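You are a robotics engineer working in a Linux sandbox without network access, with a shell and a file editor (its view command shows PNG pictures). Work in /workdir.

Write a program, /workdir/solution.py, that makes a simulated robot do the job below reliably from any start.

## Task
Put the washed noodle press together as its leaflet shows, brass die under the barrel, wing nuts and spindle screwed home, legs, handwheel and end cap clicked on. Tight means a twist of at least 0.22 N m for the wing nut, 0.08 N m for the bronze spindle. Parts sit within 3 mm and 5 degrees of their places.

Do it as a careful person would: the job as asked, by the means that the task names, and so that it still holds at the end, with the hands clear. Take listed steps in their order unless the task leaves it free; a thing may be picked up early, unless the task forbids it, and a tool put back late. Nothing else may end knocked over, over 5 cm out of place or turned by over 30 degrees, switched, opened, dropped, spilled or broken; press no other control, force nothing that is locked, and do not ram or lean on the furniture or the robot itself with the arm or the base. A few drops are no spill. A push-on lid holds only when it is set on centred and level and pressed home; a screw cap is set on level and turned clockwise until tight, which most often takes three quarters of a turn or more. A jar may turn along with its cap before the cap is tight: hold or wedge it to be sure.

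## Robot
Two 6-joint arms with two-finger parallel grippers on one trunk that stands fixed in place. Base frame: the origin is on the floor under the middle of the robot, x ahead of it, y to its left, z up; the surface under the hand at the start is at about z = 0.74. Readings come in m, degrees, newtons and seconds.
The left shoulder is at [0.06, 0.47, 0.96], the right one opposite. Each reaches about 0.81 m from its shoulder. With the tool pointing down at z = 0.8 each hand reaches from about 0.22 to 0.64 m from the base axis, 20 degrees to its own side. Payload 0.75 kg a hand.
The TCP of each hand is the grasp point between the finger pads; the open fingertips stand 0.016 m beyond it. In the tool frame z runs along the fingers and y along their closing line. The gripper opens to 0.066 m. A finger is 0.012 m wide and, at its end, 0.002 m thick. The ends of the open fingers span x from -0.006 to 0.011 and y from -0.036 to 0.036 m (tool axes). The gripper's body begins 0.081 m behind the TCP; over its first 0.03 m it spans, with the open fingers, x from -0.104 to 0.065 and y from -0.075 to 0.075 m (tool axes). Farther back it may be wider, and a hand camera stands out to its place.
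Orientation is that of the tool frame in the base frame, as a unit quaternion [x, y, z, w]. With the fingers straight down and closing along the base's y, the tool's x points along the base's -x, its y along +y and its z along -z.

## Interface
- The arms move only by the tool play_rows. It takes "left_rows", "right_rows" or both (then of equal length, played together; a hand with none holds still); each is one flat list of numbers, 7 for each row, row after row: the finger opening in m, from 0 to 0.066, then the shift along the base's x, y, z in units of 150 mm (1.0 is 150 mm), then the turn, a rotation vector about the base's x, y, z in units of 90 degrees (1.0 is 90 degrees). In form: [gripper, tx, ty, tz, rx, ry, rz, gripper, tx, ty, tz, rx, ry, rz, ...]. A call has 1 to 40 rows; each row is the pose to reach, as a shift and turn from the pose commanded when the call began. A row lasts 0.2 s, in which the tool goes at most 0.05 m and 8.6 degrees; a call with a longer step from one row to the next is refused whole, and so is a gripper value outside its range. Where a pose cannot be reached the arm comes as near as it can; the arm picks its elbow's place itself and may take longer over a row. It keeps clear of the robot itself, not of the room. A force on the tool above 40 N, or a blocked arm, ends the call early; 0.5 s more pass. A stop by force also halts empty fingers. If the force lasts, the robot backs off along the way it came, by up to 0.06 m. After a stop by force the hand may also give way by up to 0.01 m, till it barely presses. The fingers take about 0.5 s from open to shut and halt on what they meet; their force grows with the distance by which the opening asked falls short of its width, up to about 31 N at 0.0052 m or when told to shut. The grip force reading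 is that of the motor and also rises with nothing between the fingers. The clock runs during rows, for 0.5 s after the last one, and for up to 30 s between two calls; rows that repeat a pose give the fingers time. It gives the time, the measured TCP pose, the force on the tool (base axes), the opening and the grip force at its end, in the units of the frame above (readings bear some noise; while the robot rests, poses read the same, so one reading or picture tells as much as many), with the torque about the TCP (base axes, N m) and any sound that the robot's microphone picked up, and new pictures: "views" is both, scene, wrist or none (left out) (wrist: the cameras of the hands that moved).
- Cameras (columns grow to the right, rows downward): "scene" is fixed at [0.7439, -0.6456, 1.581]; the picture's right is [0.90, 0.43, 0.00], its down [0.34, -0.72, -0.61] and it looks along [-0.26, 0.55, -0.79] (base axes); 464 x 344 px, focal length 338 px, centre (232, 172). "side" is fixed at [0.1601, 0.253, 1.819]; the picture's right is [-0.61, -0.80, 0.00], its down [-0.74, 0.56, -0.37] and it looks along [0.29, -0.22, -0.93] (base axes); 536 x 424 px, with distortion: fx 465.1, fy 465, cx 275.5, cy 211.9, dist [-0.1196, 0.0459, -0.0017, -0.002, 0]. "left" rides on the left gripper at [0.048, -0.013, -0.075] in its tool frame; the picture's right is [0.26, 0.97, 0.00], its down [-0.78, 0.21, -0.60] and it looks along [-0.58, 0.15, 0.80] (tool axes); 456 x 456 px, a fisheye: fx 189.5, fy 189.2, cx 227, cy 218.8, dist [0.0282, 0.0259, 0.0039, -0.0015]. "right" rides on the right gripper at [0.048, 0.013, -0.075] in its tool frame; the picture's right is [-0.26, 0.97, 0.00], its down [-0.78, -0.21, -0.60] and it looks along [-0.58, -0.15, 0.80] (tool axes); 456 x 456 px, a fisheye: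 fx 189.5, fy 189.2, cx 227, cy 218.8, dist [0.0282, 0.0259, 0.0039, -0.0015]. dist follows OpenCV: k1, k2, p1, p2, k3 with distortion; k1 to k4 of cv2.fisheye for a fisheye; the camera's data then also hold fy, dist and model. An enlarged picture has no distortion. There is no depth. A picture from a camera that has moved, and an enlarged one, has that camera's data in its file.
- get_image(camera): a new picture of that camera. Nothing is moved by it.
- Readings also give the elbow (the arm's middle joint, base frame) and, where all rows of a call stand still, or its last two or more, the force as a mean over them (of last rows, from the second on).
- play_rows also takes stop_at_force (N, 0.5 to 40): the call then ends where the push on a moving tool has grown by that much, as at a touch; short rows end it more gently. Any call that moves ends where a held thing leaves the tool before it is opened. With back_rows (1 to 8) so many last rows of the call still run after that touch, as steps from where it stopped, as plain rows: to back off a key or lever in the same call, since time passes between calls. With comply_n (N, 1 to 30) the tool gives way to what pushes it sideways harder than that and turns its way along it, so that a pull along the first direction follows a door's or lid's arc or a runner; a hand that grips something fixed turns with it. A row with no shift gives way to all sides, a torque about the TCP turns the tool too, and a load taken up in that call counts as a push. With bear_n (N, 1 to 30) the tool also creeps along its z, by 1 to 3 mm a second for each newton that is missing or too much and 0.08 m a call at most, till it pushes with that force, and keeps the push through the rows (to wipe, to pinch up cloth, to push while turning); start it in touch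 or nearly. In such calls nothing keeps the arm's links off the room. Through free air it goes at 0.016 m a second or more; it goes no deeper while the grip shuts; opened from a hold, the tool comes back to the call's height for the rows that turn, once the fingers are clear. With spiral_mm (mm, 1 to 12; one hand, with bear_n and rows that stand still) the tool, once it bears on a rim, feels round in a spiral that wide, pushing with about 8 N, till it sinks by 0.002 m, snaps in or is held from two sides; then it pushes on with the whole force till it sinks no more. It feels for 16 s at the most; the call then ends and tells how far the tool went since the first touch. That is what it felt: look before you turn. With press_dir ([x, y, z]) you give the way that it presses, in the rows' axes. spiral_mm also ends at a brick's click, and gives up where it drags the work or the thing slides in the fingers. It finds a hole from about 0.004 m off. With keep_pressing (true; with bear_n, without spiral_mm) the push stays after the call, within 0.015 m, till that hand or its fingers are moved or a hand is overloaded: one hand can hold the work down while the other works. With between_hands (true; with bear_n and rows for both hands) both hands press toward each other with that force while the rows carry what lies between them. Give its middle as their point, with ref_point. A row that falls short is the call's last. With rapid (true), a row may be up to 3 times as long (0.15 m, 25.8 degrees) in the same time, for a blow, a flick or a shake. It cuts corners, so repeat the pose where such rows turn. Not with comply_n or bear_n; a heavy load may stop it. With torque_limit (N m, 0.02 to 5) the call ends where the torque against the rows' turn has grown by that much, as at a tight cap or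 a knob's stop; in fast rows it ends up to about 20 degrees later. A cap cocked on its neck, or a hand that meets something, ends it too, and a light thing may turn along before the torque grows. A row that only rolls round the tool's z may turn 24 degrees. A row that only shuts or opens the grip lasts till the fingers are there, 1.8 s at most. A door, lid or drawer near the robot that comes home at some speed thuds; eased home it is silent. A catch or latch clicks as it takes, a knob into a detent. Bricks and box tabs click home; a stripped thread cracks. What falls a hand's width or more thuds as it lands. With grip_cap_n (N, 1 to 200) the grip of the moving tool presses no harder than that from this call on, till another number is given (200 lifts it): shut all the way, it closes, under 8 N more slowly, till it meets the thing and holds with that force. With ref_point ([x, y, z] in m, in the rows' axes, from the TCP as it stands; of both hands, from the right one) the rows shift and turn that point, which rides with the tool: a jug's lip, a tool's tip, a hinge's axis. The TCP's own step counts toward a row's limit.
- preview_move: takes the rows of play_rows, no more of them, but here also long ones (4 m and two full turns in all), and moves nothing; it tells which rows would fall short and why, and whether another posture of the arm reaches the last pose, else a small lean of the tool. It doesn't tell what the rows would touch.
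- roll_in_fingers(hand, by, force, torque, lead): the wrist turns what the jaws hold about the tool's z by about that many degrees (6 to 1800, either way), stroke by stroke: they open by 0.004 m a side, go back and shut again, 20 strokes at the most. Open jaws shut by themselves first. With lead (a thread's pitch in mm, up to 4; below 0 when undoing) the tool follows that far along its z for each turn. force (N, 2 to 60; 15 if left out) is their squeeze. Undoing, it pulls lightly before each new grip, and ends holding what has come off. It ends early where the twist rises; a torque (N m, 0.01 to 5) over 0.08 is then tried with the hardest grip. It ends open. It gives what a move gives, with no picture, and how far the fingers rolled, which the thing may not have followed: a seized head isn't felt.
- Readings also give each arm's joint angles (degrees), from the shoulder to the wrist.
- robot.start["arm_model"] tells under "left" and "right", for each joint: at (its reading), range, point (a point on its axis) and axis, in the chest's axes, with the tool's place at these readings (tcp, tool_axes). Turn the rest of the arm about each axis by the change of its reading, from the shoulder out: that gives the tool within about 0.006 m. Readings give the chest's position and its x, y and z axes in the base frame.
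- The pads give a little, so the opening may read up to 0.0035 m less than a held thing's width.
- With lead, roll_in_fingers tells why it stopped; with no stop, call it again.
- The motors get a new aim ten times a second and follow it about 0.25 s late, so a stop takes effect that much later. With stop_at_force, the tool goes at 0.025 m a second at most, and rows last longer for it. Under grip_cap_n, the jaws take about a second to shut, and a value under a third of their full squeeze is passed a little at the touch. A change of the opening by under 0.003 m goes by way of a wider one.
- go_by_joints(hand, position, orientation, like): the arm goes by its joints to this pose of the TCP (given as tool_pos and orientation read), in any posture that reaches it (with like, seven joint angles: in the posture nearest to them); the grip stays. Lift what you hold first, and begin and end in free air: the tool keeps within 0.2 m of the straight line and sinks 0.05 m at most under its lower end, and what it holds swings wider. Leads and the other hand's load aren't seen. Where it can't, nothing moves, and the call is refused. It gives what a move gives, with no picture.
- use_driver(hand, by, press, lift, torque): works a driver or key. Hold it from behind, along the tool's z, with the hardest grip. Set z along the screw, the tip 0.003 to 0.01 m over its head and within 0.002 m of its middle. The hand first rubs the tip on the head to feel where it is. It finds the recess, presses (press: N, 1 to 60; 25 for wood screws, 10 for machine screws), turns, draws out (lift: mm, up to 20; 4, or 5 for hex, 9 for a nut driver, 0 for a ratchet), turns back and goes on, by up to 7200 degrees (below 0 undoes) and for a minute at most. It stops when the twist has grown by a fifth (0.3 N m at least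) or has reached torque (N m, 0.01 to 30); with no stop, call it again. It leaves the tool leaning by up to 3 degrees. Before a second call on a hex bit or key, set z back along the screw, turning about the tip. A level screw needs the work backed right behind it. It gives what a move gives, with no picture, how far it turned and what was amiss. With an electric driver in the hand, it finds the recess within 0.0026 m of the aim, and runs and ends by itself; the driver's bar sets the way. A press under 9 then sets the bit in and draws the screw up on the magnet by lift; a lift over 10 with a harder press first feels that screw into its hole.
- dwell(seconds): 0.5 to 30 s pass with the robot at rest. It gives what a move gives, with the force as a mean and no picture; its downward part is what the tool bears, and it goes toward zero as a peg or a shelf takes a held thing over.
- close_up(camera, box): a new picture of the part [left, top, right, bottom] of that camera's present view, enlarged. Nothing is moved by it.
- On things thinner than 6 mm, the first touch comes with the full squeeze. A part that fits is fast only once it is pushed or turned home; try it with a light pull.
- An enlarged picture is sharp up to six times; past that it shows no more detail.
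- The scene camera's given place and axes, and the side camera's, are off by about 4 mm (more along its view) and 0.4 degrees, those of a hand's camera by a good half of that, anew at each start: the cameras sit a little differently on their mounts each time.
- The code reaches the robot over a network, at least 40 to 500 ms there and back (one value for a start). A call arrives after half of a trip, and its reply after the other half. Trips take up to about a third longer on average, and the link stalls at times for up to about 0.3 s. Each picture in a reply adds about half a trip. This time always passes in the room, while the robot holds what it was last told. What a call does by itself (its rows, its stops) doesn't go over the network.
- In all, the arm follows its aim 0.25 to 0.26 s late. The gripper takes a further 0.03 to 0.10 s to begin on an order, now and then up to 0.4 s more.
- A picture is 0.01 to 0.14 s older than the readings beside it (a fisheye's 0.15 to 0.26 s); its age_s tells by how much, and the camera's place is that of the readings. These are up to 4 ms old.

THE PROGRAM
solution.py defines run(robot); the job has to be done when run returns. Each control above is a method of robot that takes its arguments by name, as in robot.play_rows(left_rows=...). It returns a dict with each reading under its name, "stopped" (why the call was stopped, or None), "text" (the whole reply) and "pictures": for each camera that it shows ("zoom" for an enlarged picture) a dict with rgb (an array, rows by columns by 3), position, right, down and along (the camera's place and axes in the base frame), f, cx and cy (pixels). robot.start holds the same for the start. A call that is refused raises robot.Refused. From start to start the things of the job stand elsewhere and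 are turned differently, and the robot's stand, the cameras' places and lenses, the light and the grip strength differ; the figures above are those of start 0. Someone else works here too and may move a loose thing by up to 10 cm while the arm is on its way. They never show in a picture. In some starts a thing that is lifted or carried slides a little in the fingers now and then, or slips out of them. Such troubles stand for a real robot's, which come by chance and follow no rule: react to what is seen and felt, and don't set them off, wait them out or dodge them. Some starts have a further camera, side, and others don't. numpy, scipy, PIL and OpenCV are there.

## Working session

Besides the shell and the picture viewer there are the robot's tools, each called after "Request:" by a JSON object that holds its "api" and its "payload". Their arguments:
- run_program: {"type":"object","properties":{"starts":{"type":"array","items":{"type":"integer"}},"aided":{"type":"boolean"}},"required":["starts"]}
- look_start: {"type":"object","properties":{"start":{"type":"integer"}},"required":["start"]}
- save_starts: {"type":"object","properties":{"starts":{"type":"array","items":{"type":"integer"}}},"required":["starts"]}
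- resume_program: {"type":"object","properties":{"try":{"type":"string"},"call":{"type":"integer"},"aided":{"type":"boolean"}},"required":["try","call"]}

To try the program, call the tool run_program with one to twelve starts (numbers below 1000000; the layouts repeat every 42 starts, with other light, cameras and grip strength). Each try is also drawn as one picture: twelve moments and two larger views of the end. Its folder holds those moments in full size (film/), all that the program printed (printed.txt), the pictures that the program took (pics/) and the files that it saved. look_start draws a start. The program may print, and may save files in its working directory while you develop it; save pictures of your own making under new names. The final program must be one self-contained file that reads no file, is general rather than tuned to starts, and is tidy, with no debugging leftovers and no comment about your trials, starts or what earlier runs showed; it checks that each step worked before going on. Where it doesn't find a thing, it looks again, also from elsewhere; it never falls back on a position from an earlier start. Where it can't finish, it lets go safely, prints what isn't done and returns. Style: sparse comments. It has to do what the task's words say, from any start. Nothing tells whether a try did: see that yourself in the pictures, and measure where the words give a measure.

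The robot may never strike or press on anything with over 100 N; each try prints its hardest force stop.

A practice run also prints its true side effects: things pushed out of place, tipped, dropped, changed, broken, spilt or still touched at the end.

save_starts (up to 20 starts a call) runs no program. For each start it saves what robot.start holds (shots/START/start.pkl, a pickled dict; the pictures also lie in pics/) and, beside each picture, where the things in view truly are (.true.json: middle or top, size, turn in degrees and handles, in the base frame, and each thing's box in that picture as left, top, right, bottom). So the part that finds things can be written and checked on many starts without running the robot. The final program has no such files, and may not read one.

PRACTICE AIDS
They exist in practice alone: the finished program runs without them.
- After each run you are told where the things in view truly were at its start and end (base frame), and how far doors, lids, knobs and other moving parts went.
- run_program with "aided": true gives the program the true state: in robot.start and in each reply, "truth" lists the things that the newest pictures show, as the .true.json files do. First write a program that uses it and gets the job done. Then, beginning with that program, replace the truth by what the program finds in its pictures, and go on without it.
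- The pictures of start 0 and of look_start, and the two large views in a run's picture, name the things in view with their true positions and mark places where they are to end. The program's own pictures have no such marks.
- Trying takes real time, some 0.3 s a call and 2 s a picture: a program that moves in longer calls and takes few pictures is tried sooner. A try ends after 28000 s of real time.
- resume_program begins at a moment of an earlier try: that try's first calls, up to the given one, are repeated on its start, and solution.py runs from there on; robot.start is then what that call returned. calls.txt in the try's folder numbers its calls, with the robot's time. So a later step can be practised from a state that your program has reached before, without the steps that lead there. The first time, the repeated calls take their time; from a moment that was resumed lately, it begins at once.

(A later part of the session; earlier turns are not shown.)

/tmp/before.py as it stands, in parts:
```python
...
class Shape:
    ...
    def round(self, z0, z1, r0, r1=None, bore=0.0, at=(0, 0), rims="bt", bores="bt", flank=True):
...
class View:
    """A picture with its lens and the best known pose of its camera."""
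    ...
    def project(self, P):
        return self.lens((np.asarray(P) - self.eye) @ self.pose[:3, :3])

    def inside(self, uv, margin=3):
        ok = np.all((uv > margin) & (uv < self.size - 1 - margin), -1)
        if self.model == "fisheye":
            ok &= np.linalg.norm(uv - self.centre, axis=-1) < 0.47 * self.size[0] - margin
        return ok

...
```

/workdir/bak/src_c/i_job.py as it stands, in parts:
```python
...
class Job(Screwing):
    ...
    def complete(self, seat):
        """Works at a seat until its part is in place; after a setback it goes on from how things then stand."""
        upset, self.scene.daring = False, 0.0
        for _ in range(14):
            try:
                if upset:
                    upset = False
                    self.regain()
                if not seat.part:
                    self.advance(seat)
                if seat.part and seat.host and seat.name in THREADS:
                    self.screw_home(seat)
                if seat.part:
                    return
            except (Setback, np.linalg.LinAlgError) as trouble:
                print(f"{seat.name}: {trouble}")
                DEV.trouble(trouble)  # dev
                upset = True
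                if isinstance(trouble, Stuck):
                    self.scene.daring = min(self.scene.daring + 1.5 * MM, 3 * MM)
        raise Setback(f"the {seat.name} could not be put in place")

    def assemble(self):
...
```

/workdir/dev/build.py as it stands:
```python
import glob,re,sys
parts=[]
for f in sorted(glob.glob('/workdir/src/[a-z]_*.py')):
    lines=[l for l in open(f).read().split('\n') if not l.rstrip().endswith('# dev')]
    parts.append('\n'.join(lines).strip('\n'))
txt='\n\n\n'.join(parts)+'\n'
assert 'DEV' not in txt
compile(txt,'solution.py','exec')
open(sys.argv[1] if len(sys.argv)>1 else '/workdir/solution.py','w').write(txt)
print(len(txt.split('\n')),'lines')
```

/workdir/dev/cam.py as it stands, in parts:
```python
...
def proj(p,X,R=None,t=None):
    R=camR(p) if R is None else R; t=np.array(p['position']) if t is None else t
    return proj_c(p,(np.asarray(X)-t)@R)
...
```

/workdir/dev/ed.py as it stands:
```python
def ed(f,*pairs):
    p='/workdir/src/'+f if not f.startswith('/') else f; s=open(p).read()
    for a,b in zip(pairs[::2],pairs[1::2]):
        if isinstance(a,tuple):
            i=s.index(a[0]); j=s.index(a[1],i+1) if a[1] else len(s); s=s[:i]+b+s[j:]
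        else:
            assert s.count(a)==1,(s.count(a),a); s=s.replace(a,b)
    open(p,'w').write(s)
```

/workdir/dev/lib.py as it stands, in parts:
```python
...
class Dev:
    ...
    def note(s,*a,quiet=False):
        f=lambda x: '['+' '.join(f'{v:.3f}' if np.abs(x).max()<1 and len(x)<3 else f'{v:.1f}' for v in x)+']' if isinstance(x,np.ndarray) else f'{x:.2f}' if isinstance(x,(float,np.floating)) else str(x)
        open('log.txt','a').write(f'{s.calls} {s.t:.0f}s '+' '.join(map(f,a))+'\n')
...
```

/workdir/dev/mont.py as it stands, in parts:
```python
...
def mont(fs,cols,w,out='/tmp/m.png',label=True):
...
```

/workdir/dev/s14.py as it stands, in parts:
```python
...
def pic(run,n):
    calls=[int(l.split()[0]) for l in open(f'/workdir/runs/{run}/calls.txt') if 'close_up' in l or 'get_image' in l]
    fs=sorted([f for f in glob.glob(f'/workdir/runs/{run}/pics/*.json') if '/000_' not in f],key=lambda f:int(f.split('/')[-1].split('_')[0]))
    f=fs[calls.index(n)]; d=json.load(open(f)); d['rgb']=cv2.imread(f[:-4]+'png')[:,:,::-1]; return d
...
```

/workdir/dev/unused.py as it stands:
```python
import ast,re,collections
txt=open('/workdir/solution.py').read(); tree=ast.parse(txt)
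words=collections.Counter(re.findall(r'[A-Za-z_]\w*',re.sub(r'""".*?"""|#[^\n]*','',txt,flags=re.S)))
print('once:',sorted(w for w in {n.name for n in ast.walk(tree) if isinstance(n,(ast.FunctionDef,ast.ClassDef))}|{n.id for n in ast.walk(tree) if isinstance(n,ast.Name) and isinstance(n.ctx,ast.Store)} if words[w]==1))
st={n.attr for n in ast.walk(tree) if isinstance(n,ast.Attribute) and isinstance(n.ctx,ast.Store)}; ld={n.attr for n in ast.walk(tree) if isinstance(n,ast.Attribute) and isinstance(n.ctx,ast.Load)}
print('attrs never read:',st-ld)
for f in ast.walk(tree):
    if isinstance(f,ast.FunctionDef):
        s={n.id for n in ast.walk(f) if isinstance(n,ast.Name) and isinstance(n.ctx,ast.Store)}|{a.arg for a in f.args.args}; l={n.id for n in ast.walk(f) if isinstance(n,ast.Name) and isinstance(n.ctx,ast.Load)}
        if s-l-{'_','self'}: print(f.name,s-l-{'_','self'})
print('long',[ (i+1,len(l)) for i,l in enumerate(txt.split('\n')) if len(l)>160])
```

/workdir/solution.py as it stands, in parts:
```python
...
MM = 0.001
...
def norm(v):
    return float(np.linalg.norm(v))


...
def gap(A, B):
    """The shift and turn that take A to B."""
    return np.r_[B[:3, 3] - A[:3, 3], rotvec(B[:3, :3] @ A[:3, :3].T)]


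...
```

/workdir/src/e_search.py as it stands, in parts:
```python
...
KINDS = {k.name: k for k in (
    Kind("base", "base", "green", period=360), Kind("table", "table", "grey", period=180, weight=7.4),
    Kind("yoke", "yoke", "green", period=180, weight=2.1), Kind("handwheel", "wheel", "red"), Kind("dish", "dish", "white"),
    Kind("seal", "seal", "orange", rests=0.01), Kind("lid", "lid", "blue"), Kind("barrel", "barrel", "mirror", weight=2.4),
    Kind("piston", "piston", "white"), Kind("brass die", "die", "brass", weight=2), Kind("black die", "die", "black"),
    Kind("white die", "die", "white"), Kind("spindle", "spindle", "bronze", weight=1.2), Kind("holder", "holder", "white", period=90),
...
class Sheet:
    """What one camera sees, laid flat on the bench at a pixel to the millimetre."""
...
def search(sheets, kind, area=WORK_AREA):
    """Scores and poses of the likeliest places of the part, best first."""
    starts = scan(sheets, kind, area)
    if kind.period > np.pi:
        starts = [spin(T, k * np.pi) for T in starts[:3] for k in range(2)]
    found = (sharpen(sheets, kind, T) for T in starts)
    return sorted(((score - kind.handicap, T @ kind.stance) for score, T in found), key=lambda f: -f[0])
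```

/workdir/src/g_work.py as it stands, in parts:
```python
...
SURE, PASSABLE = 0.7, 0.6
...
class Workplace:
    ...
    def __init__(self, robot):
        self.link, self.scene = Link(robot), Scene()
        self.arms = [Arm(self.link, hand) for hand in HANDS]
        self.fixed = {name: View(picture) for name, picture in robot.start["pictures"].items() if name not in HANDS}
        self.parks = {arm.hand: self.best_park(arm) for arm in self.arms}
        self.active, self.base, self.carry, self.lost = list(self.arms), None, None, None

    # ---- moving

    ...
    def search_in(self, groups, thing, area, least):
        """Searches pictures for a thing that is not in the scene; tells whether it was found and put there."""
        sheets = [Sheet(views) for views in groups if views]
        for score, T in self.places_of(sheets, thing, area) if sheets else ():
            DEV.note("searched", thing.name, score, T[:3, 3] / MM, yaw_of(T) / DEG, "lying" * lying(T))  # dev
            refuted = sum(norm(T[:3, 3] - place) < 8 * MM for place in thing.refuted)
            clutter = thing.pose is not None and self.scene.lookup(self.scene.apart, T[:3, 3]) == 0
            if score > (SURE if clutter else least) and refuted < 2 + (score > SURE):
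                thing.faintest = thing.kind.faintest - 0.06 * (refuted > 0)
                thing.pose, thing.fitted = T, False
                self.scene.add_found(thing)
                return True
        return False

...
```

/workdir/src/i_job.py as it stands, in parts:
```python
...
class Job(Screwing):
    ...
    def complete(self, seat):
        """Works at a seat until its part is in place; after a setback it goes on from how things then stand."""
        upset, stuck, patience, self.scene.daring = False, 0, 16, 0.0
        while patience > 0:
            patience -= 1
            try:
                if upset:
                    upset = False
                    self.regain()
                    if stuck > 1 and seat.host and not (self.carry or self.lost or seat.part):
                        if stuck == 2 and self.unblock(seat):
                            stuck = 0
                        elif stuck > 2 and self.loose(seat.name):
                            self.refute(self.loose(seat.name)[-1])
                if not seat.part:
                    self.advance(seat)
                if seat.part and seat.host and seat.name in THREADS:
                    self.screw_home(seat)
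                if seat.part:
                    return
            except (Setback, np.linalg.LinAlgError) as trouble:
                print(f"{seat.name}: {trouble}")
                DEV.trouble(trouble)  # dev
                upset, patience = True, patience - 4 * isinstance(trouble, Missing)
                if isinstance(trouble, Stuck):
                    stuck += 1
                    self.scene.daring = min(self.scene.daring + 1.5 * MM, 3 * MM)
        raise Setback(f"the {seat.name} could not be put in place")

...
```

```bash
cd /workdir && grep -n "slack" src/*.py | cut -c1-190; ls runs/045_start1012/film; cat > dev/s52.py <<'E'
from lib import *
fs=sorted(glob.glob('/workdir/runs/045_start1012/film/*'))
a=[cv2.imread(fs[k]) for k in (0,7,8,9)]
cv2.imwrite('/tmp/m.png',np.vstack([np.hstack(a[:2]),np.hstack(a[2:])]))
E
python3 dev/s52.py; sed -n 1,175p src/e_search.py
```

```text
src/f_plan.py:143:    for slack in (0, 4 * MM, 9 * MM):
src/f_plan.py:151:                if spare < -slack:
src/f_plan.py:370:    def __init__(self, name, pose, entries=(), host=None, click=False, clear=0.0, force=0, any_way_round=False, slack=1.0):
src/f_plan.py:373:        self.click, self.force, self.slack = click, 11 if click else force, slack
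src/g_work.py:555:            miss = gap(plan.goal, tool @ arm.held.pose) / seat.slack
src/g_work.py:556:            DEV.note("seen at", miss * seat.slack / UNITS)  # dev
src/h_screw.py:73:        for slack in (0.4, 0.7, 1.0) if loose else (1.0,):
src/h_screw.py:74:            good = (lead < slack * 7 * DEG) | (lead > (90 - slack * 32) * DEG)
src/i_job.py:30:            Seat("spindle", at(0, 0, 197.3), [4.5], "yoke", force=6, slack=0.52),
00_0s.png
01_67s.png
02_118s.png
03_235s.png
04_369s.png
05_603s.png
06_841s.png
07_1109s.png
08_1371s.png
09_1699s.png
10_2093s.png
11_2473s.png
# ---------------------------------------------------------------- finding the parts

# Brightness, red against green and blue against green, as logarithms relative to the bench:
# the dull and the glossy look of each paint, and the spread about them.
PAINTS = {
    "white": ((0.15, 0.22, -0.14), (0.6, 0.25, -0.15), (0.3, 0.12, 0.11)),
    "grey": ((-0.1, 0.17, -0.1), (0.45, 0.24, -0.14), (0.35, 0.1, 0.09)),
    "black": ((-1.3, 0.18, -0.06), (-0.5, 0.2, -0.08), (0.4, 0.14, 0.11)),
    "brass": ((-0.4, 0.38, -0.95), (0.1, 0.28, -0.55), (0.45, 0.17, 0.22)),
    "bronze": ((-0.9, 0.5, -0.55), (0.1, 0.45, -0.65), (0.5, 0.22, 0.3)),
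    "orange": ((-0.25, 0.65, -0.6), (0.05, 0.45, -0.47), (0.4, 0.18, 0.16)),
    "green": ((-0.55, -0.22, -0.31), (-0.1, 0.02, -0.16), (0.35, 0.12, 0.08)),
    "blue": ((-0.3, -0.36, 0.36), (0.05, -0.06, 0.14), (0.3, 0.15, 0.09)),
    "red": ((-0.8, 1.5, -0.27), (0.0, 0.58, -0.11), (0.5, 0.25, 0.16)),
    "mirror": ((-0.6, -0.07, 0.05), (-0.1, 0.15, -0.07), (0.4, 0.15, 0.11)),
    "bench": ((-0.6, -0.06, 0.05), (0.2, 0.09, -0.05), (0.2, 0.1, 0.075)),
    "steel": ((-1.0, 0.15, -0.05), (0.4, 0.2, -0.11), (0.4, 0.12, 0.1)),
}


class Kind:
    """A sort of part: its shape, paint, how many there are, after what turn it looks the same, and its weight."""

    def __init__(self, name, shape, paint, count=1, period=0.0, rests=0.0, weight=0.3):
        self.name, self.shape, self.paint, self.count, self.weight = name, SHAPES[shape], paint, count, weight
        self.period, self.rests = period * DEG, BENCH + rests
        low, high = self.shape.low, self.shape.high
        P = np.random.default_rng(0).uniform(low - [0.012, 0.012, 0], high + [0.012, 0.012, 0], (9000, 3))
        d = self.shape.distance(P)
        self.inner, self.outer = P[d < max(d.min() / 2, -2 * MM)][:40], P[(d > 4 * MM) & (d < 10 * MM)][:160]
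        self.size = float(max(high[:2]))
        self.large = self.size > 0.06
        self.faintest = 0.3 if paint == "steel" else 0.42
        self.slender, self.stance, self.handicap = bool(high[2] > 4 * self.size), np.eye(4), 0.0

    def resting(self, height):
        """The kind as it is searched for at this height above the bench."""
        kind = copy.copy(self)
        kind.rests = BENCH + height
        return kind

    @property
    def fallen(self):
        """The looks that a slender kind has when it lies on its side."""
        looks = []
        for paint in (self.paint, "steel")[:self.slender * (1 + (self.paint == "mirror"))]:
            kind = copy.copy(self)
            kind.stance, kind.period, kind.large = shifted(ON_SIDE, [self.shape.middle[2], 0, self.size]), 2 * np.pi, True
            kind.paint, kind.handicap = paint, {"mirror": 0.12, "steel": -0.05}.get(paint, 0.0)
            looks.append(kind)
        return looks


KINDS = {k.name: k for k in (
    Kind("base", "base", "green", period=360), Kind("table", "table", "grey", period=180, weight=7.4),
    Kind("yoke", "yoke", "green", period=180, weight=2.1), Kind("handwheel", "wheel", "red"), Kind("dish", "dish", "white"),
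    Kind("seal", "seal", "orange", rests=0.01), Kind("lid", "lid", "blue"), Kind("barrel", "barrel", "mirror", weight=2.4),
    Kind("piston", "piston", "white"), Kind("brass die", "die", "brass", weight=2), Kind("black die", "die", "black"),
    Kind("white die", "die", "white"), Kind("spindle", "spindle", "bronze", weight=1.2), Kind("holder", "holder", "white", period=90),
    Kind("leg", "leg", "mirror", 4, weight=1.7), Kind("end cap", "cap", "black"), Kind("wing nut", "nut", "steel", 2, period=180))}

WORK_AREA = np.array([[0.21, -0.53], [0.79, 0.55]])


def grid(xs, ys, z):
    return np.stack(np.broadcast_arrays(xs[:, None], ys[None], z), -1)


def bench_colour(view):
    P = grid(np.arange(*WORK_AREA[:, 0], 0.006), np.arange(*WORK_AREA[:, 1], 0.006), BENCH).reshape(-1, 3)
    P = P[view.inside(view.project(P))]
    c = view.colours(P) if len(P) else np.zeros((0, 3))
    c = c[(c[:, 2] > 1.12 * c[:, 0] + 4) & (c[:, 2] > 0.9 * c[:, 1])]
    return np.median(c, 0).astype(np.float32) if len(c) > 20 else None


def tones_of(rgb, bench):
    f = np.log((rgb.astype(np.float32) + 12) / (bench + 12))
    return np.stack([f.mean(-1), f[..., 0] - f[..., 1], f[..., 2] - f[..., 1]], -1)


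def paint_match(tones, paint):
    dull, glossy, spread = np.array(PAINTS[paint], np.float32)
    d, run = (tones - dull) / spread, (glossy - dull) / spread
    d -= np.clip(d @ run / (run @ run), 0, 1)[..., None] * run
    return np.exp(-0.5 * np.minimum(np.einsum("...i,...i", d, d), 6) ** 2)


class Sheet:
    """What one camera sees, laid flat on the bench at a pixel to the millimetre."""

    CORNER, SIZE, WAYS = np.array([0.16, -0.58]), (720, 1240), 8

    def __init__(self, views):
        self.eye = views[0].eye.copy()
        self.weight = np.zeros(self.SIZE, np.float32)
        self.tones = np.zeros(self.SIZE + (3,), np.float16)
        self.lines = np.zeros((self.WAYS,) + self.SIZE, np.int8)
        self.painted = None
        for view in views:
            self.add(view)
        self.bands = np.array([cv2.blur(cv2.dilate(line.astype(np.int16), np.ones((7, 7))), (5, 5)) for line in self.lines], np.int8)

    @classmethod
    def places(cls):
        return grid(*(cls.CORNER[k] + np.arange(cls.SIZE[k]) * MM for k in (0, 1)), 0.0)

    def add(self, view):
        P = grid(*(self.CORNER[k] + (np.arange(0, self.SIZE[k], 4) + 1.5) * MM for k in (0, 1)), BENCH)
        uv = view.project(P)
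        seen, bench = view.inside(uv), bench_colour(view)
        seen[seen] = ~view.hidden(P[seen], [])
        if seen.sum() < 50 or bench is None:
            return
        du, dv = np.gradient(uv, axis=(0, 1))
        sharp = np.sqrt(np.abs(du[..., 0] * dv[..., 1] - du[..., 1] * dv[..., 0])) / 4
        rows, cols = np.nonzero(seen)
        part = np.s_[rows.min():rows.max() + 1, cols.min():cols.max() + 1]
        area = tuple(slice(s.start * 4, s.stop * 4) for s in part)

        def fine(a):
            return cv2.resize(a[part].astype(np.float32), None, fx=4, fy=4)

        weight = fine(np.minimum(sharp, 1 + sharp / 20)) * (fine(seen) > 0.99)
        rgb = cv2.remap(view.rgb, fine(uv), None, cv2.INTER_LINEAR, borderMode=cv2.BORDER_REPLICATE)
        tones = tones_of(rgb, bench)
        image = cv2.GaussianBlur(tones * np.float32([1, 0.6, 0.6]), (0, 0), 0.7)
        gx, gy = (cv2.Sobel(image, cv2.CV_32F, k, 1 - k, ksize=3, scale=1 / 8) for k in (0, 1))
        xx, xy, yy = ((a * b).sum(-1) for a, b in ((gx, gx), (gx, gy), (gy, gy)))
        total = xx + yy + 1e-9
        strength = total / (total + (0.04 * np.clip(weight, 0.4, 1)) ** 2)
        better = weight > self.weight[area]
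        for k in range(self.WAYS):
            c, s = np.cos(k * np.pi / self.WAYS), np.sin(k * np.pi / self.WAYS)
            line = (strength * ((c * c * yy - 2 * c * s * xy + s * s * xx) / total) ** 4).astype(np.float32)
            line = cv2.dilate(line, np.ones((2, 2))) - cv2.GaussianBlur(line, (0, 0), 5)
            self.lines[k][area][better] = (line[better] * 120).astype(np.int8)
        self.tones[area][better], self.weight[area][better] = tones[better], weight[better]

    def cast(self, P):
        """Where points fall on the sheet, and how far that moves when they do."""
        gain = (self.eye[2] - BENCH) / np.maximum(self.eye[2] - P[..., 2:], 0.01)
        return (self.eye[:2] + (P[..., :2] - self.eye[:2]) * gain - self.CORNER) / MM, gain / MM

    def cover(self, shape, T):
        """Takes what a known thing hides out of the search."""
        a = np.arange(24) * np.pi / 12
        for at, z0, z1, half, boxy, _ in shape.solids:
            ring = np.c_[np.cos(a), np.sin(a)]
            ring = at + (np.sign(ring + 1e-6) if boxy else ring) * (half + 2.5 * MM)
            P = apply(T, np.vstack([np.c_[ring, 0 * a + z] for z in (z0, z1 + 2 * MM)]))
            cv2.fillConvexPoly(self.weight, cv2.convexHull(np.clip(self.cast(P)[0][:, ::-1], -4e3, 4e3).astype(np.int32)), 0)

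    def paint(self, paint):
        if self.painted is None or self.painted[0] != paint:
            half = paint_match(self.tones[::2, ::2].astype(np.float32), paint)
            self.painted = paint, cv2.resize(half, None, fx=2, fy=2)
        return self.painted[1]

    def cells(self, P, moves):
        at, gain = self.cast(P)
        at = (at.astype(np.float32) + 0.5 + gain.astype(np.float32) * moves[:, None].astype(np.float32)).astype(np.int32)
        return np.clip(at[..., 0], 0, self.SIZE[0] - 1) * self.SIZE[1] + np.clip(at[..., 1], 0, self.SIZE[1] - 1)

    def mean(self, values, cells, offset=0):
        w = self.weight.ravel()[cells]
        known = w > 0
        return (values.ravel()[cells + offset] * known).sum(1) / np.maximum(known.sum(1), 0.6 * cells.shape[1] + 1e-6), w.mean(1)

    def score(self, kind, T, moves, rough=False):
        """How well the part at T, moved by each of moves, agrees with the sheet; and how well that is seen."""
        T = T @ kind.stance
        shape, paint, eye = kind.shape, self.paint(kind.paint), apply(inv(T), self.eye)
        inner, weight = self.mean(paint, self.cells(apply(T, kind.inner), moves))
        beside = ~shape.hides(kind.outer + 0.3 * unit(kind.outer - eye), eye, 3 * MM)
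```

View /tmp/m.png

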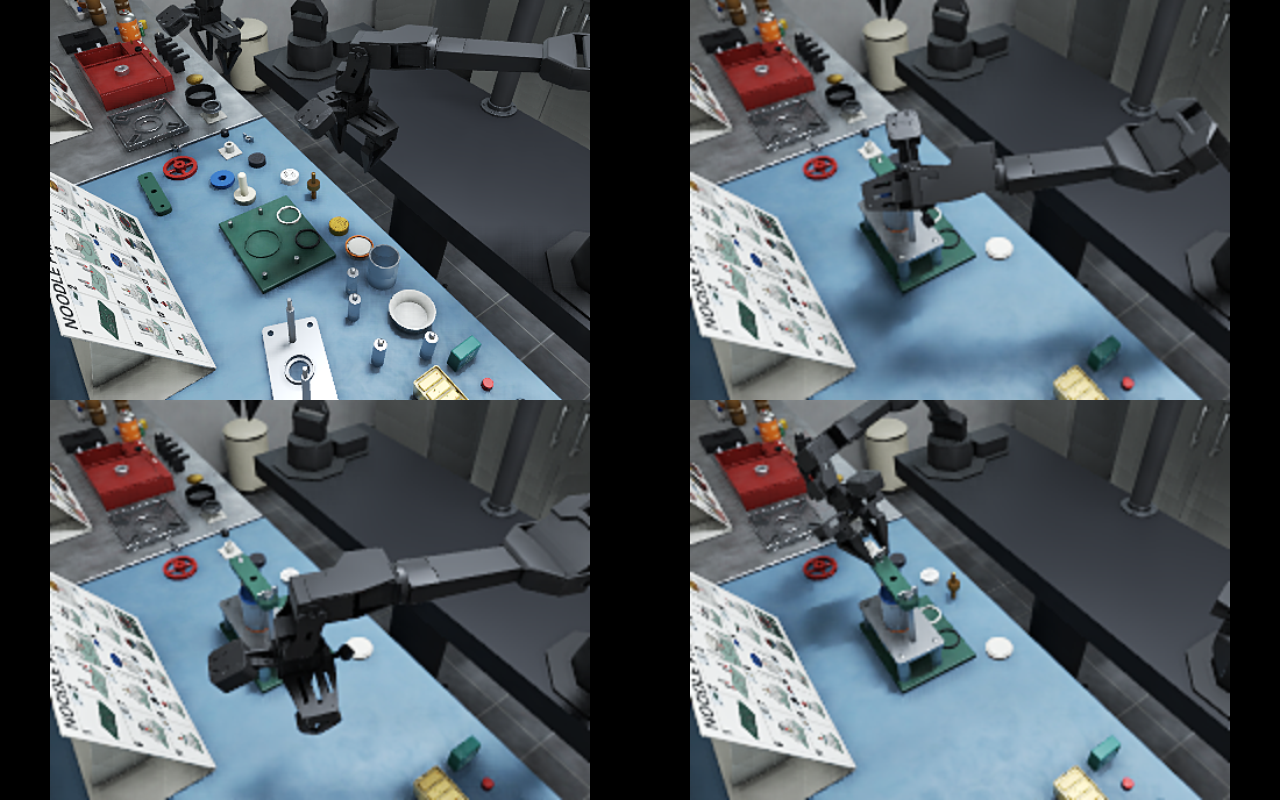

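```bash
cd /workdir && sed -n 175,240p src/e_search.py; cat > dev/s53.py <<'E'
from lib import *
import json
d='/workdir/runs/045_start1012'
def view(f):
    p=json.load(open(f)); p['rgb']=cv2.imread(f[:-4]+'png')[:,:,::-1]; return View(p)
fs=sorted((int(os.path.basename(f).split('_')[0]),f) for f in glob.glob(d+'/pics/*.json'))
groups=[]
for k,f in fs:
    p=tuple(np.round(json.load(open(f))['position'],2))
    if groups and np.abs(np.subtract(groups[-1][0],p)).max()<.011 and k-groups[-1][2]==1: groups[-1][1].append(f); groups[-1][2]=k
    else: groups.append([p,[f],k])
ims=[]
for p,g,k in groups:
    if len(g)<3 or k>1000: continue
    vs=[view(f) for f in g]; P=np.array([.512,-.426,.749])
    r=search([Sheet(vs)],KINDS['wing nut'],np.array([[.27,-.464],[.79,-.2]]))
    print(k,p,len(g),[(round(s,2),(T[:2,3]*1000).astype(int).tolist()) for s,T in r[:4]])
    for v in vs:
        u=v.project(P)
        if v.inside(u[None],20)[0] and p[1]<-.25 or len(g)>3 and v.inside(u[None],20)[0]:
            c=cv2.resize(cv2.getRectSubPix(v.rgb[:,:,::-1].copy(),(120,120),tuple(map(float,u))),(240,240)); cv2.putText(c,str(k),(5,20),0,.6,(0,255,255),2); ims.append(c); break
mont(ims,5,240)
E
python3 dev/s53.py
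```

```text
        beside = ~shape.hides(kind.outer + 0.3 * unit(kind.outer - eye), eye, 3 * MM)
        outer = self.mean(paint, self.cells(apply(T, kind.outer[beside][:30]), moves))[0] if beside.any() else 0
        P, D = thinned(*shape.edges(eye), 150)
        keep = ~shape.hides(P, eye, -0.12 * MM)
        P, D = thinned(apply(T, P[keep]), D[keep] @ T[:3, :3].T, 90 if kind.large else 60)
        run = self.cast(P + D * MM)[0] - self.cast(P)[0]
        way = np.rint(np.arctan2(run[:, 1], run[:, 0]) * self.WAYS / np.pi).astype(int) % self.WAYS
        edges = self.mean(self.bands if rough else self.lines, self.cells(P, moves), way * self.weight.size)[0] / 120
        return edges + 0.5 * inner - (0.35 * outer if kind.paint != "mirror" else 0), weight


def front_edge(sheets):
    """The x at which the bench begins."""
    seen = sum((s.weight > 0).sum(1) for s in sheets)
    bench = sum(((s.weight > 0) & (s.paint("bench") > 0.4)).sum(1) for s in sheets)
    return float(np.clip(Sheet.CORNER[0] + np.argmax(bench > 0.4 * seen + 50) * MM, 0.18, 0.255))


def weighed(scores, weights):
    """The cameras' common verdict; glare in one of them does not outvote a clear view."""
    scores, weights = np.array(scores), np.array(weights) ** 2
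    mean = (scores * weights).sum(0) / np.maximum(weights.sum(0), 0.1)
    return np.maximum(mean, (scores * (weights > 0.2)).max(0) - 0.1)


def on_stand(sheets, T):
    """Whether the white of its stand shows through the seal at T."""
    P = apply(T, KINDS["seal"].inner * [0.6, 0.6, 1])
    return weighed(*zip(*(s.mean(s.paint("white"), s.cells(P, np.zeros((1, 2)))) for s in sheets)))[0] > 0.4


def scan(sheets, kind, area):
    """The places in the area where the part might stand, best first."""
    large = kind.large
    step = 5 * MM if large else 2 * MM
    xs, ys = (np.arange(*area[:, k], step) for k in (0, 1))
    places = grid(xs, ys, 0.0)[..., :2]
    turns = np.arange(0, min(kind.period, np.pi), (6 if large else 30) * DEG) if kind.period else [0.0]
    core = apply(kind.stance, kind.inner[:10]) * [0.3 if large else 1, 0.3 if large else 1, 1]
    scores, weights = np.zeros((2, len(sheets), len(turns), len(xs), len(ys)), np.float32)
    for n, sheet in enumerate(sheets):
        span = int(max((0.35 if large else 0.22) * (sheet.eye[2] - BENCH), 0.05) / step)
        for i, j in itertools.product(range(0, len(xs), span), range(0, len(ys), span)):
            tile = places[i:i + span, j:j + span]
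            centre = tile.mean((0, 1))
            moves = (tile - centre).reshape(-1, 2)
            cells = sheet.cells(apply(flat(*centre, kind.rests), core), moves)
            match, weight = sheet.mean(sheet.paint(kind.paint), cells)
            weights[n, :, i:i + span, j:j + span] = weight.reshape(tile.shape[:2])
            rows, cols = np.nonzero(match.reshape(tile.shape[:2]) > 0.25)
            for k, turn in enumerate(turns if len(rows) else []):
                moves = tile[rows, cols] - centre
                scores[n, k, i + rows, j + cols] = sheet.score(kind, flat(*centre, kind.rests, turn), moves, large)[0]
        for k in range(0 if large else len(turns)):
            scores[n, k] = cv2.dilate(scores[n, k], np.ones((3, 3)))
    total = weighed(scores, weights)
    best, found = cv2.GaussianBlur(total.max(0), (3, 3), 0.6), []
    for _ in range(kind.count + (2 if large else 3)):
        i, j = np.unravel_index(best.argmax(), best.shape)
        if best[i, j] > 0.12:
            found.append(flat(*places[i, j], kind.rests, turns[total[:, i, j].argmax()]))
        best[np.linalg.norm(places - places[i, j], axis=-1) < max(0.012, 0.3 * kind.size)] = 0
    return found


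def sharpen(sheets, kind, T):
10 (np.float64(0.74), np.float64(0.58), np.float64(1.5)) 5 [(0.76, [340, -356]), (0.68, [348, -270]), (0.63, [361, -275]), (0.63, [370, -280])]
15 (np.float64(0.74), np.float64(0.58), np.float64(1.5)) 4 []
24 (np.float64(0.23), np.float64(0.15), np.float64(1.8)) 9 [(0.79, [340, -354]), (0.57, [363, -274]), (0.57, [516, -427]), (0.56, [376, -273])]
58 (np.float64(0.35), np.float64(0.33), np.float64(1.04)) 3 [(0.43, [502, -382]), (0.39, [402, -224]), (0.37, [394, -202]), (0.37, [406, -233])]
64 (np.float64(0.52), np.float64(0.3), np.float64(1.04)) 3 [(0.27, [698, -209]), (0.26, [697, -212]), (0.2, [545, -205]), (0.14, [553, -249])]
70 (np.float64(0.38), np.float64(0.13), np.float64(1.04)) 3 [(0.57, [319, -376]), (0.52, [347, -332]), (0.51, [307, -378]), (0.49, [466, -237])]
78 (np.float64(0.38), np.float64(-0.13), np.float64(1.04)) 3 [(0.63, [299, -324]), (0.49, [338, -249]), (0.46, [453, -390]), (0.44, [326, -224])]
84 (np.float64(0.53), np.float64(-0.32), np.float64(1.04)) 3 [(0.62, [496, -394]), (0.59, [407, -318]), (0.56, [397, -282]), (0.52, [438, -465])]
90 (np.float64(0.35), np.float64(-0.35), np.float64(1.04)) 3 [(0.74, [327, -321]), (0.6, [485, -411]), (0.53, [572, -427]), (0.5, [362, -385])]
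283 (np.float64(0.43), np.float64(0.29), np.float64(1.02)) 3 [(0.47, [615, -222]), (0.46, [618, -228]), (0.45, [626, -240]), (0.34, [450, -212])]
770 (np.float64(0.74), np.float64(0.58), np.float64(1.5)) 9 [(0.67, [516, -425]), (0.66, [349, -270]), (0.65, [360, -266]), (0.62, [364, -253])]
779 (np.float64(0.23), np.float64(0.15), np.float64(1.8)) 9 [(0.59, [516, -427]), (0.58, [363, -274]), (0.57, [376, -273]), (0.53, [363, -249])]
784 (np.float64(0.35), np.float64(0.33), np.float64(1.04)) 3 [(0.52, [487, -219]), (0.51, [488, -224]), (0.5, [483, -207]), (0.48, [492, -236])]
790 (np.float64(0.51), np.float64(0.3), np.float64(1.04)) 3 [(0.26, [588, -198]), (0.26, [683, -198]), (0.23, [593, -208]), (0.13, [516, -204])]
795 (np.float64(0.38), np.float64(0.13), np.float64(1.04)) 3 [(0.51, [481, -298]), (0.5, [464, -245]), (0.5, [376, -399]), (0.48, [482, -320])]
801 (np.float64(0.38), np.float64(-0.13), np.float64(1.04)) 3 [(0.54, [316, -240]), (0.54, [327, -224]), (0.54, [337, -250]), (0.5, [333, -379])]
806 (np.float64(0.53), np.float64(-0.32), np.float64(1.04)) 3 [(0.61, [497, -395]), (0.53, [508, -303]), (0.5, [408, -319]), (0.46, [542, -305])]
811 (np.float64(0.35), np.float64(-0.35), np.float64(1.04)) 3 [(0.6, [486, -411]), (0.5, [574, -429]), (0.49, [567, -427]), (0.48, [361, -381])]
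816 (np.float64(0.45), np.float64(-0.38), np.float64(1.04)) 3 [(0.71, [504, -401]), (0.5, [368, -372]), (0.48, [596, -217]), (0.45, [307, -387])]
821 (np.float64(0.45), np.float64(-0.18), np.float64(1.04)) 3 [(0.54, [354, -390]), (0.5, [337, -246]), (0.5, [473, -386]), (0.48, [786, -269])]
827 (np.float64(0.45), np.float64(0.18), np.float64(1.04)) 3 [(0.53, [519, -239]), (0.42, [675, -206]), (0.41, [656, -214]), (0.41, [385, -210])]
833 (np.float64(0.45), np.float64(0.38), np.float64(1.04)) 3 [(0.47, [497, -212]), (0.46, [487, -204]), (0.45, [489, -203]), (0.4, [757, -293])]
844 (np.float64(0.74), np.float64(0.58), np.float64(1.5)) 9 [(0.67, [516, -425]), (0.65, [348, -270]), (0.65, [360, -265]), (0.64, [361, -262])]
853 (np.float64(0.23), np.float64(0.15), np.float64(1.8)) 9 [(0.59, [516, -427]), (0.57, [363, -274]), (0.56, [376, -272]), (0.56, [355, -255])]
858 (np.float64(0.35), np.float64(0.33), np.float64(1.04)) 3 [(0.51, [493, -228]), (0.5, [487, -211]), (0.48, [496, -234]), (0.44, [503, -245])]
863 (np.float64(0.52), np.float64(0.3), np.float64(1.04)) 3 [(0.27, [681, -196]), (0.25, [590, -199]), (0.23, [601, -226]), (0.18, [517, -199])]
868 (np.float64(0.38), np.float64(0.13), np.float64(1.04)) 3 [(0.5, [454, -207]), (0.48, [487, -326]), (0.48, [479, -285]), (0.46, [464, -244])]
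874 (np.float64(0.38), np.float64(-0.13), np.float64(1.04)) 3 [(0.51, [333, -378]), (0.51, [316, -240]), (0.51, [736, -278]), (0.5, [327, -224])]
879 (np.float64(0.53), np.float64(-0.32), np.float64(1.04)) 3 [(0.61, [497, -394]), (0.54, [395, -282]), (0.52, [508, -303]), (0.51, [408, -318])]
884 (np.float64(0.35), np.float64(-0.35), np.float64(1.04)) 3 [(0.6, [487, -410]), (0.53, [569, -428]), (0.49, [580, -430]), (0.49, [563, -426])]
```

View /tmp/m.png

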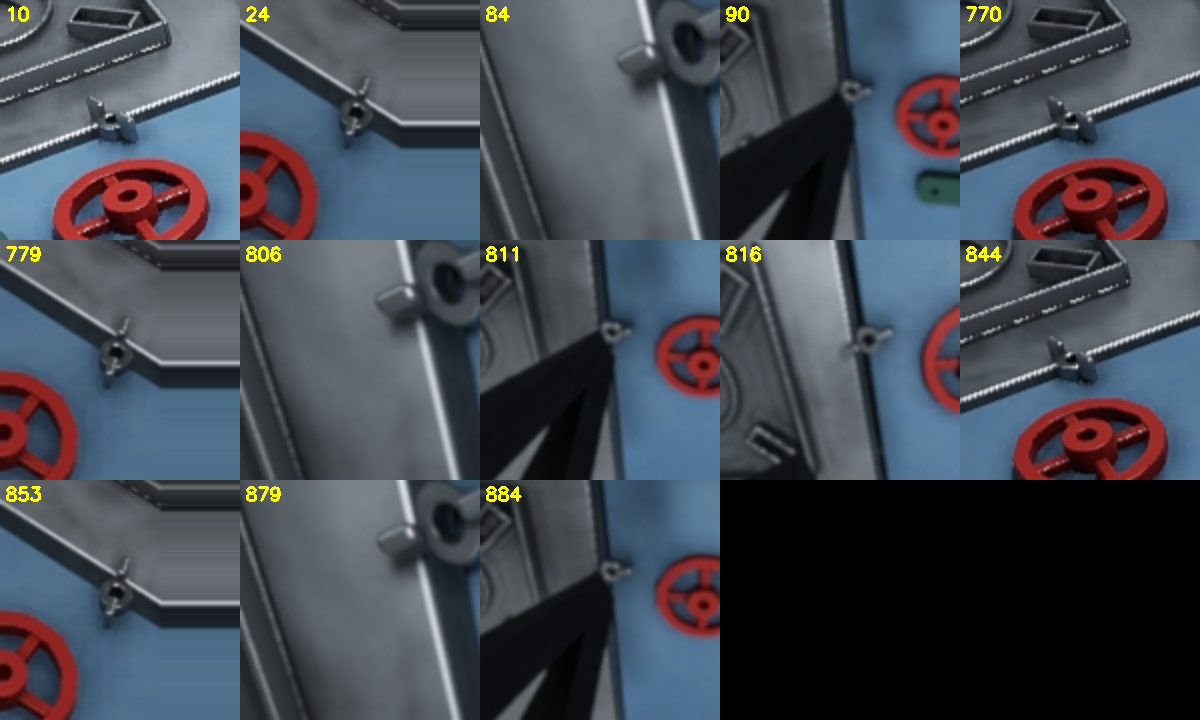

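```bash
cd /workdir && PYTHONPATH=dev python3 - <<'E'
from ed import ed
ed('g_work.py',
'''            miss = gap(plan.goal, tool @ arm.held.pose) / seat.slack
            DEV.note("seen at", miss * seat.slack / UNITS)  # dev
            if miss[2] > np.clip(min(seat.entries, default=0) - 2 * MM, 2.8 * MM, 7.5 * MM) or norm(miss[:2]) > 3.5 * MM:
''','''            miss = gap(plan.goal, tool @ arm.held.pose)
            DEV.note("seen at", miss / UNITS)  # dev
            aside = norm(miss[:2])
            proud = miss[2] + max(aside - 3.5 * MM * seat.slack, 0) / 2
            if proud > seat.slack * np.clip(min(seat.entries, default=0) - 2 * MM, 2.8 * MM, 7.5 * MM) or aside > 3.5 * MM:
''',
'''        self.active, self.base, self.carry, self.lost = list(self.arms), None, None, None
''','''        self.active, self.base, self.carry, self.lost = list(self.arms), None, None, None
        self.lenience = 0.0
''',
'''            if score > (SURE if clutter else least) and refuted''','''            if score > (SURE if clutter else least) - self.lenience and refuted''')
ed('i_job.py',
'''        upset, stuck, patience, self.scene.daring = False, 0, 16, 0.0
''','''        upset, stuck, patience, self.scene.daring, self.lenience = False, 0, 16, 0.0, 0.0
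''',
'''                upset, patience = True, patience - 4 * isinstance(trouble, Missing)
''','''                upset = True
                if isinstance(trouble, Missing):
                    patience -= 4
                    self.lenience += 0.03
''')
E
python3 dev/build.py && python3 dev/unused.py && diff bak/solution_j.py solution.py; python3 -B -c "import solution" && cp -r src bak/src_k && cp solution.py bak/solution_k.py
```

```text
2906 lines
once: []
attrs never read: set()
long []
1865a1866
>         self.lenience = 0.0
2075c2076
<             if score > (SURE if clutter else least) and refuted < 2 + (score > SURE):
---
>             if score > (SURE if clutter else least) - self.lenience and refuted < 2 + (score > SURE):
2363,2364c2364,2367
<             miss = gap(plan.goal, tool @ arm.held.pose) / seat.slack
<             if miss[2] > np.clip(min(seat.entries, default=0) - 2 * MM, 2.8 * MM, 7.5 * MM) or norm(miss[:2]) > 3.5 * MM:
---
>             miss = gap(plan.goal, tool @ arm.held.pose)
>             aside = norm(miss[:2])
>             proud = miss[2] + max(aside - 3.5 * MM * seat.slack, 0) / 2
>             if proud > seat.slack * np.clip(min(seat.entries, default=0) - 2 * MM, 2.8 * MM, 7.5 * MM) or aside > 3.5 * MM:
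2830c2833
<         upset, stuck, patience, self.scene.daring = False, 0, 16, 0.0
---
>         upset, stuck, patience, self.scene.daring, self.lenience = False, 0, 16, 0.0, 0.0
2850c2853,2856
<                 upset, patience = True, patience - 4 * isinstance(trouble, Missing)
---
>                 upset = True
>                 if isinstance(trouble, Missing):
>                     patience -= 4
>                     self.lenience += 0.03
```

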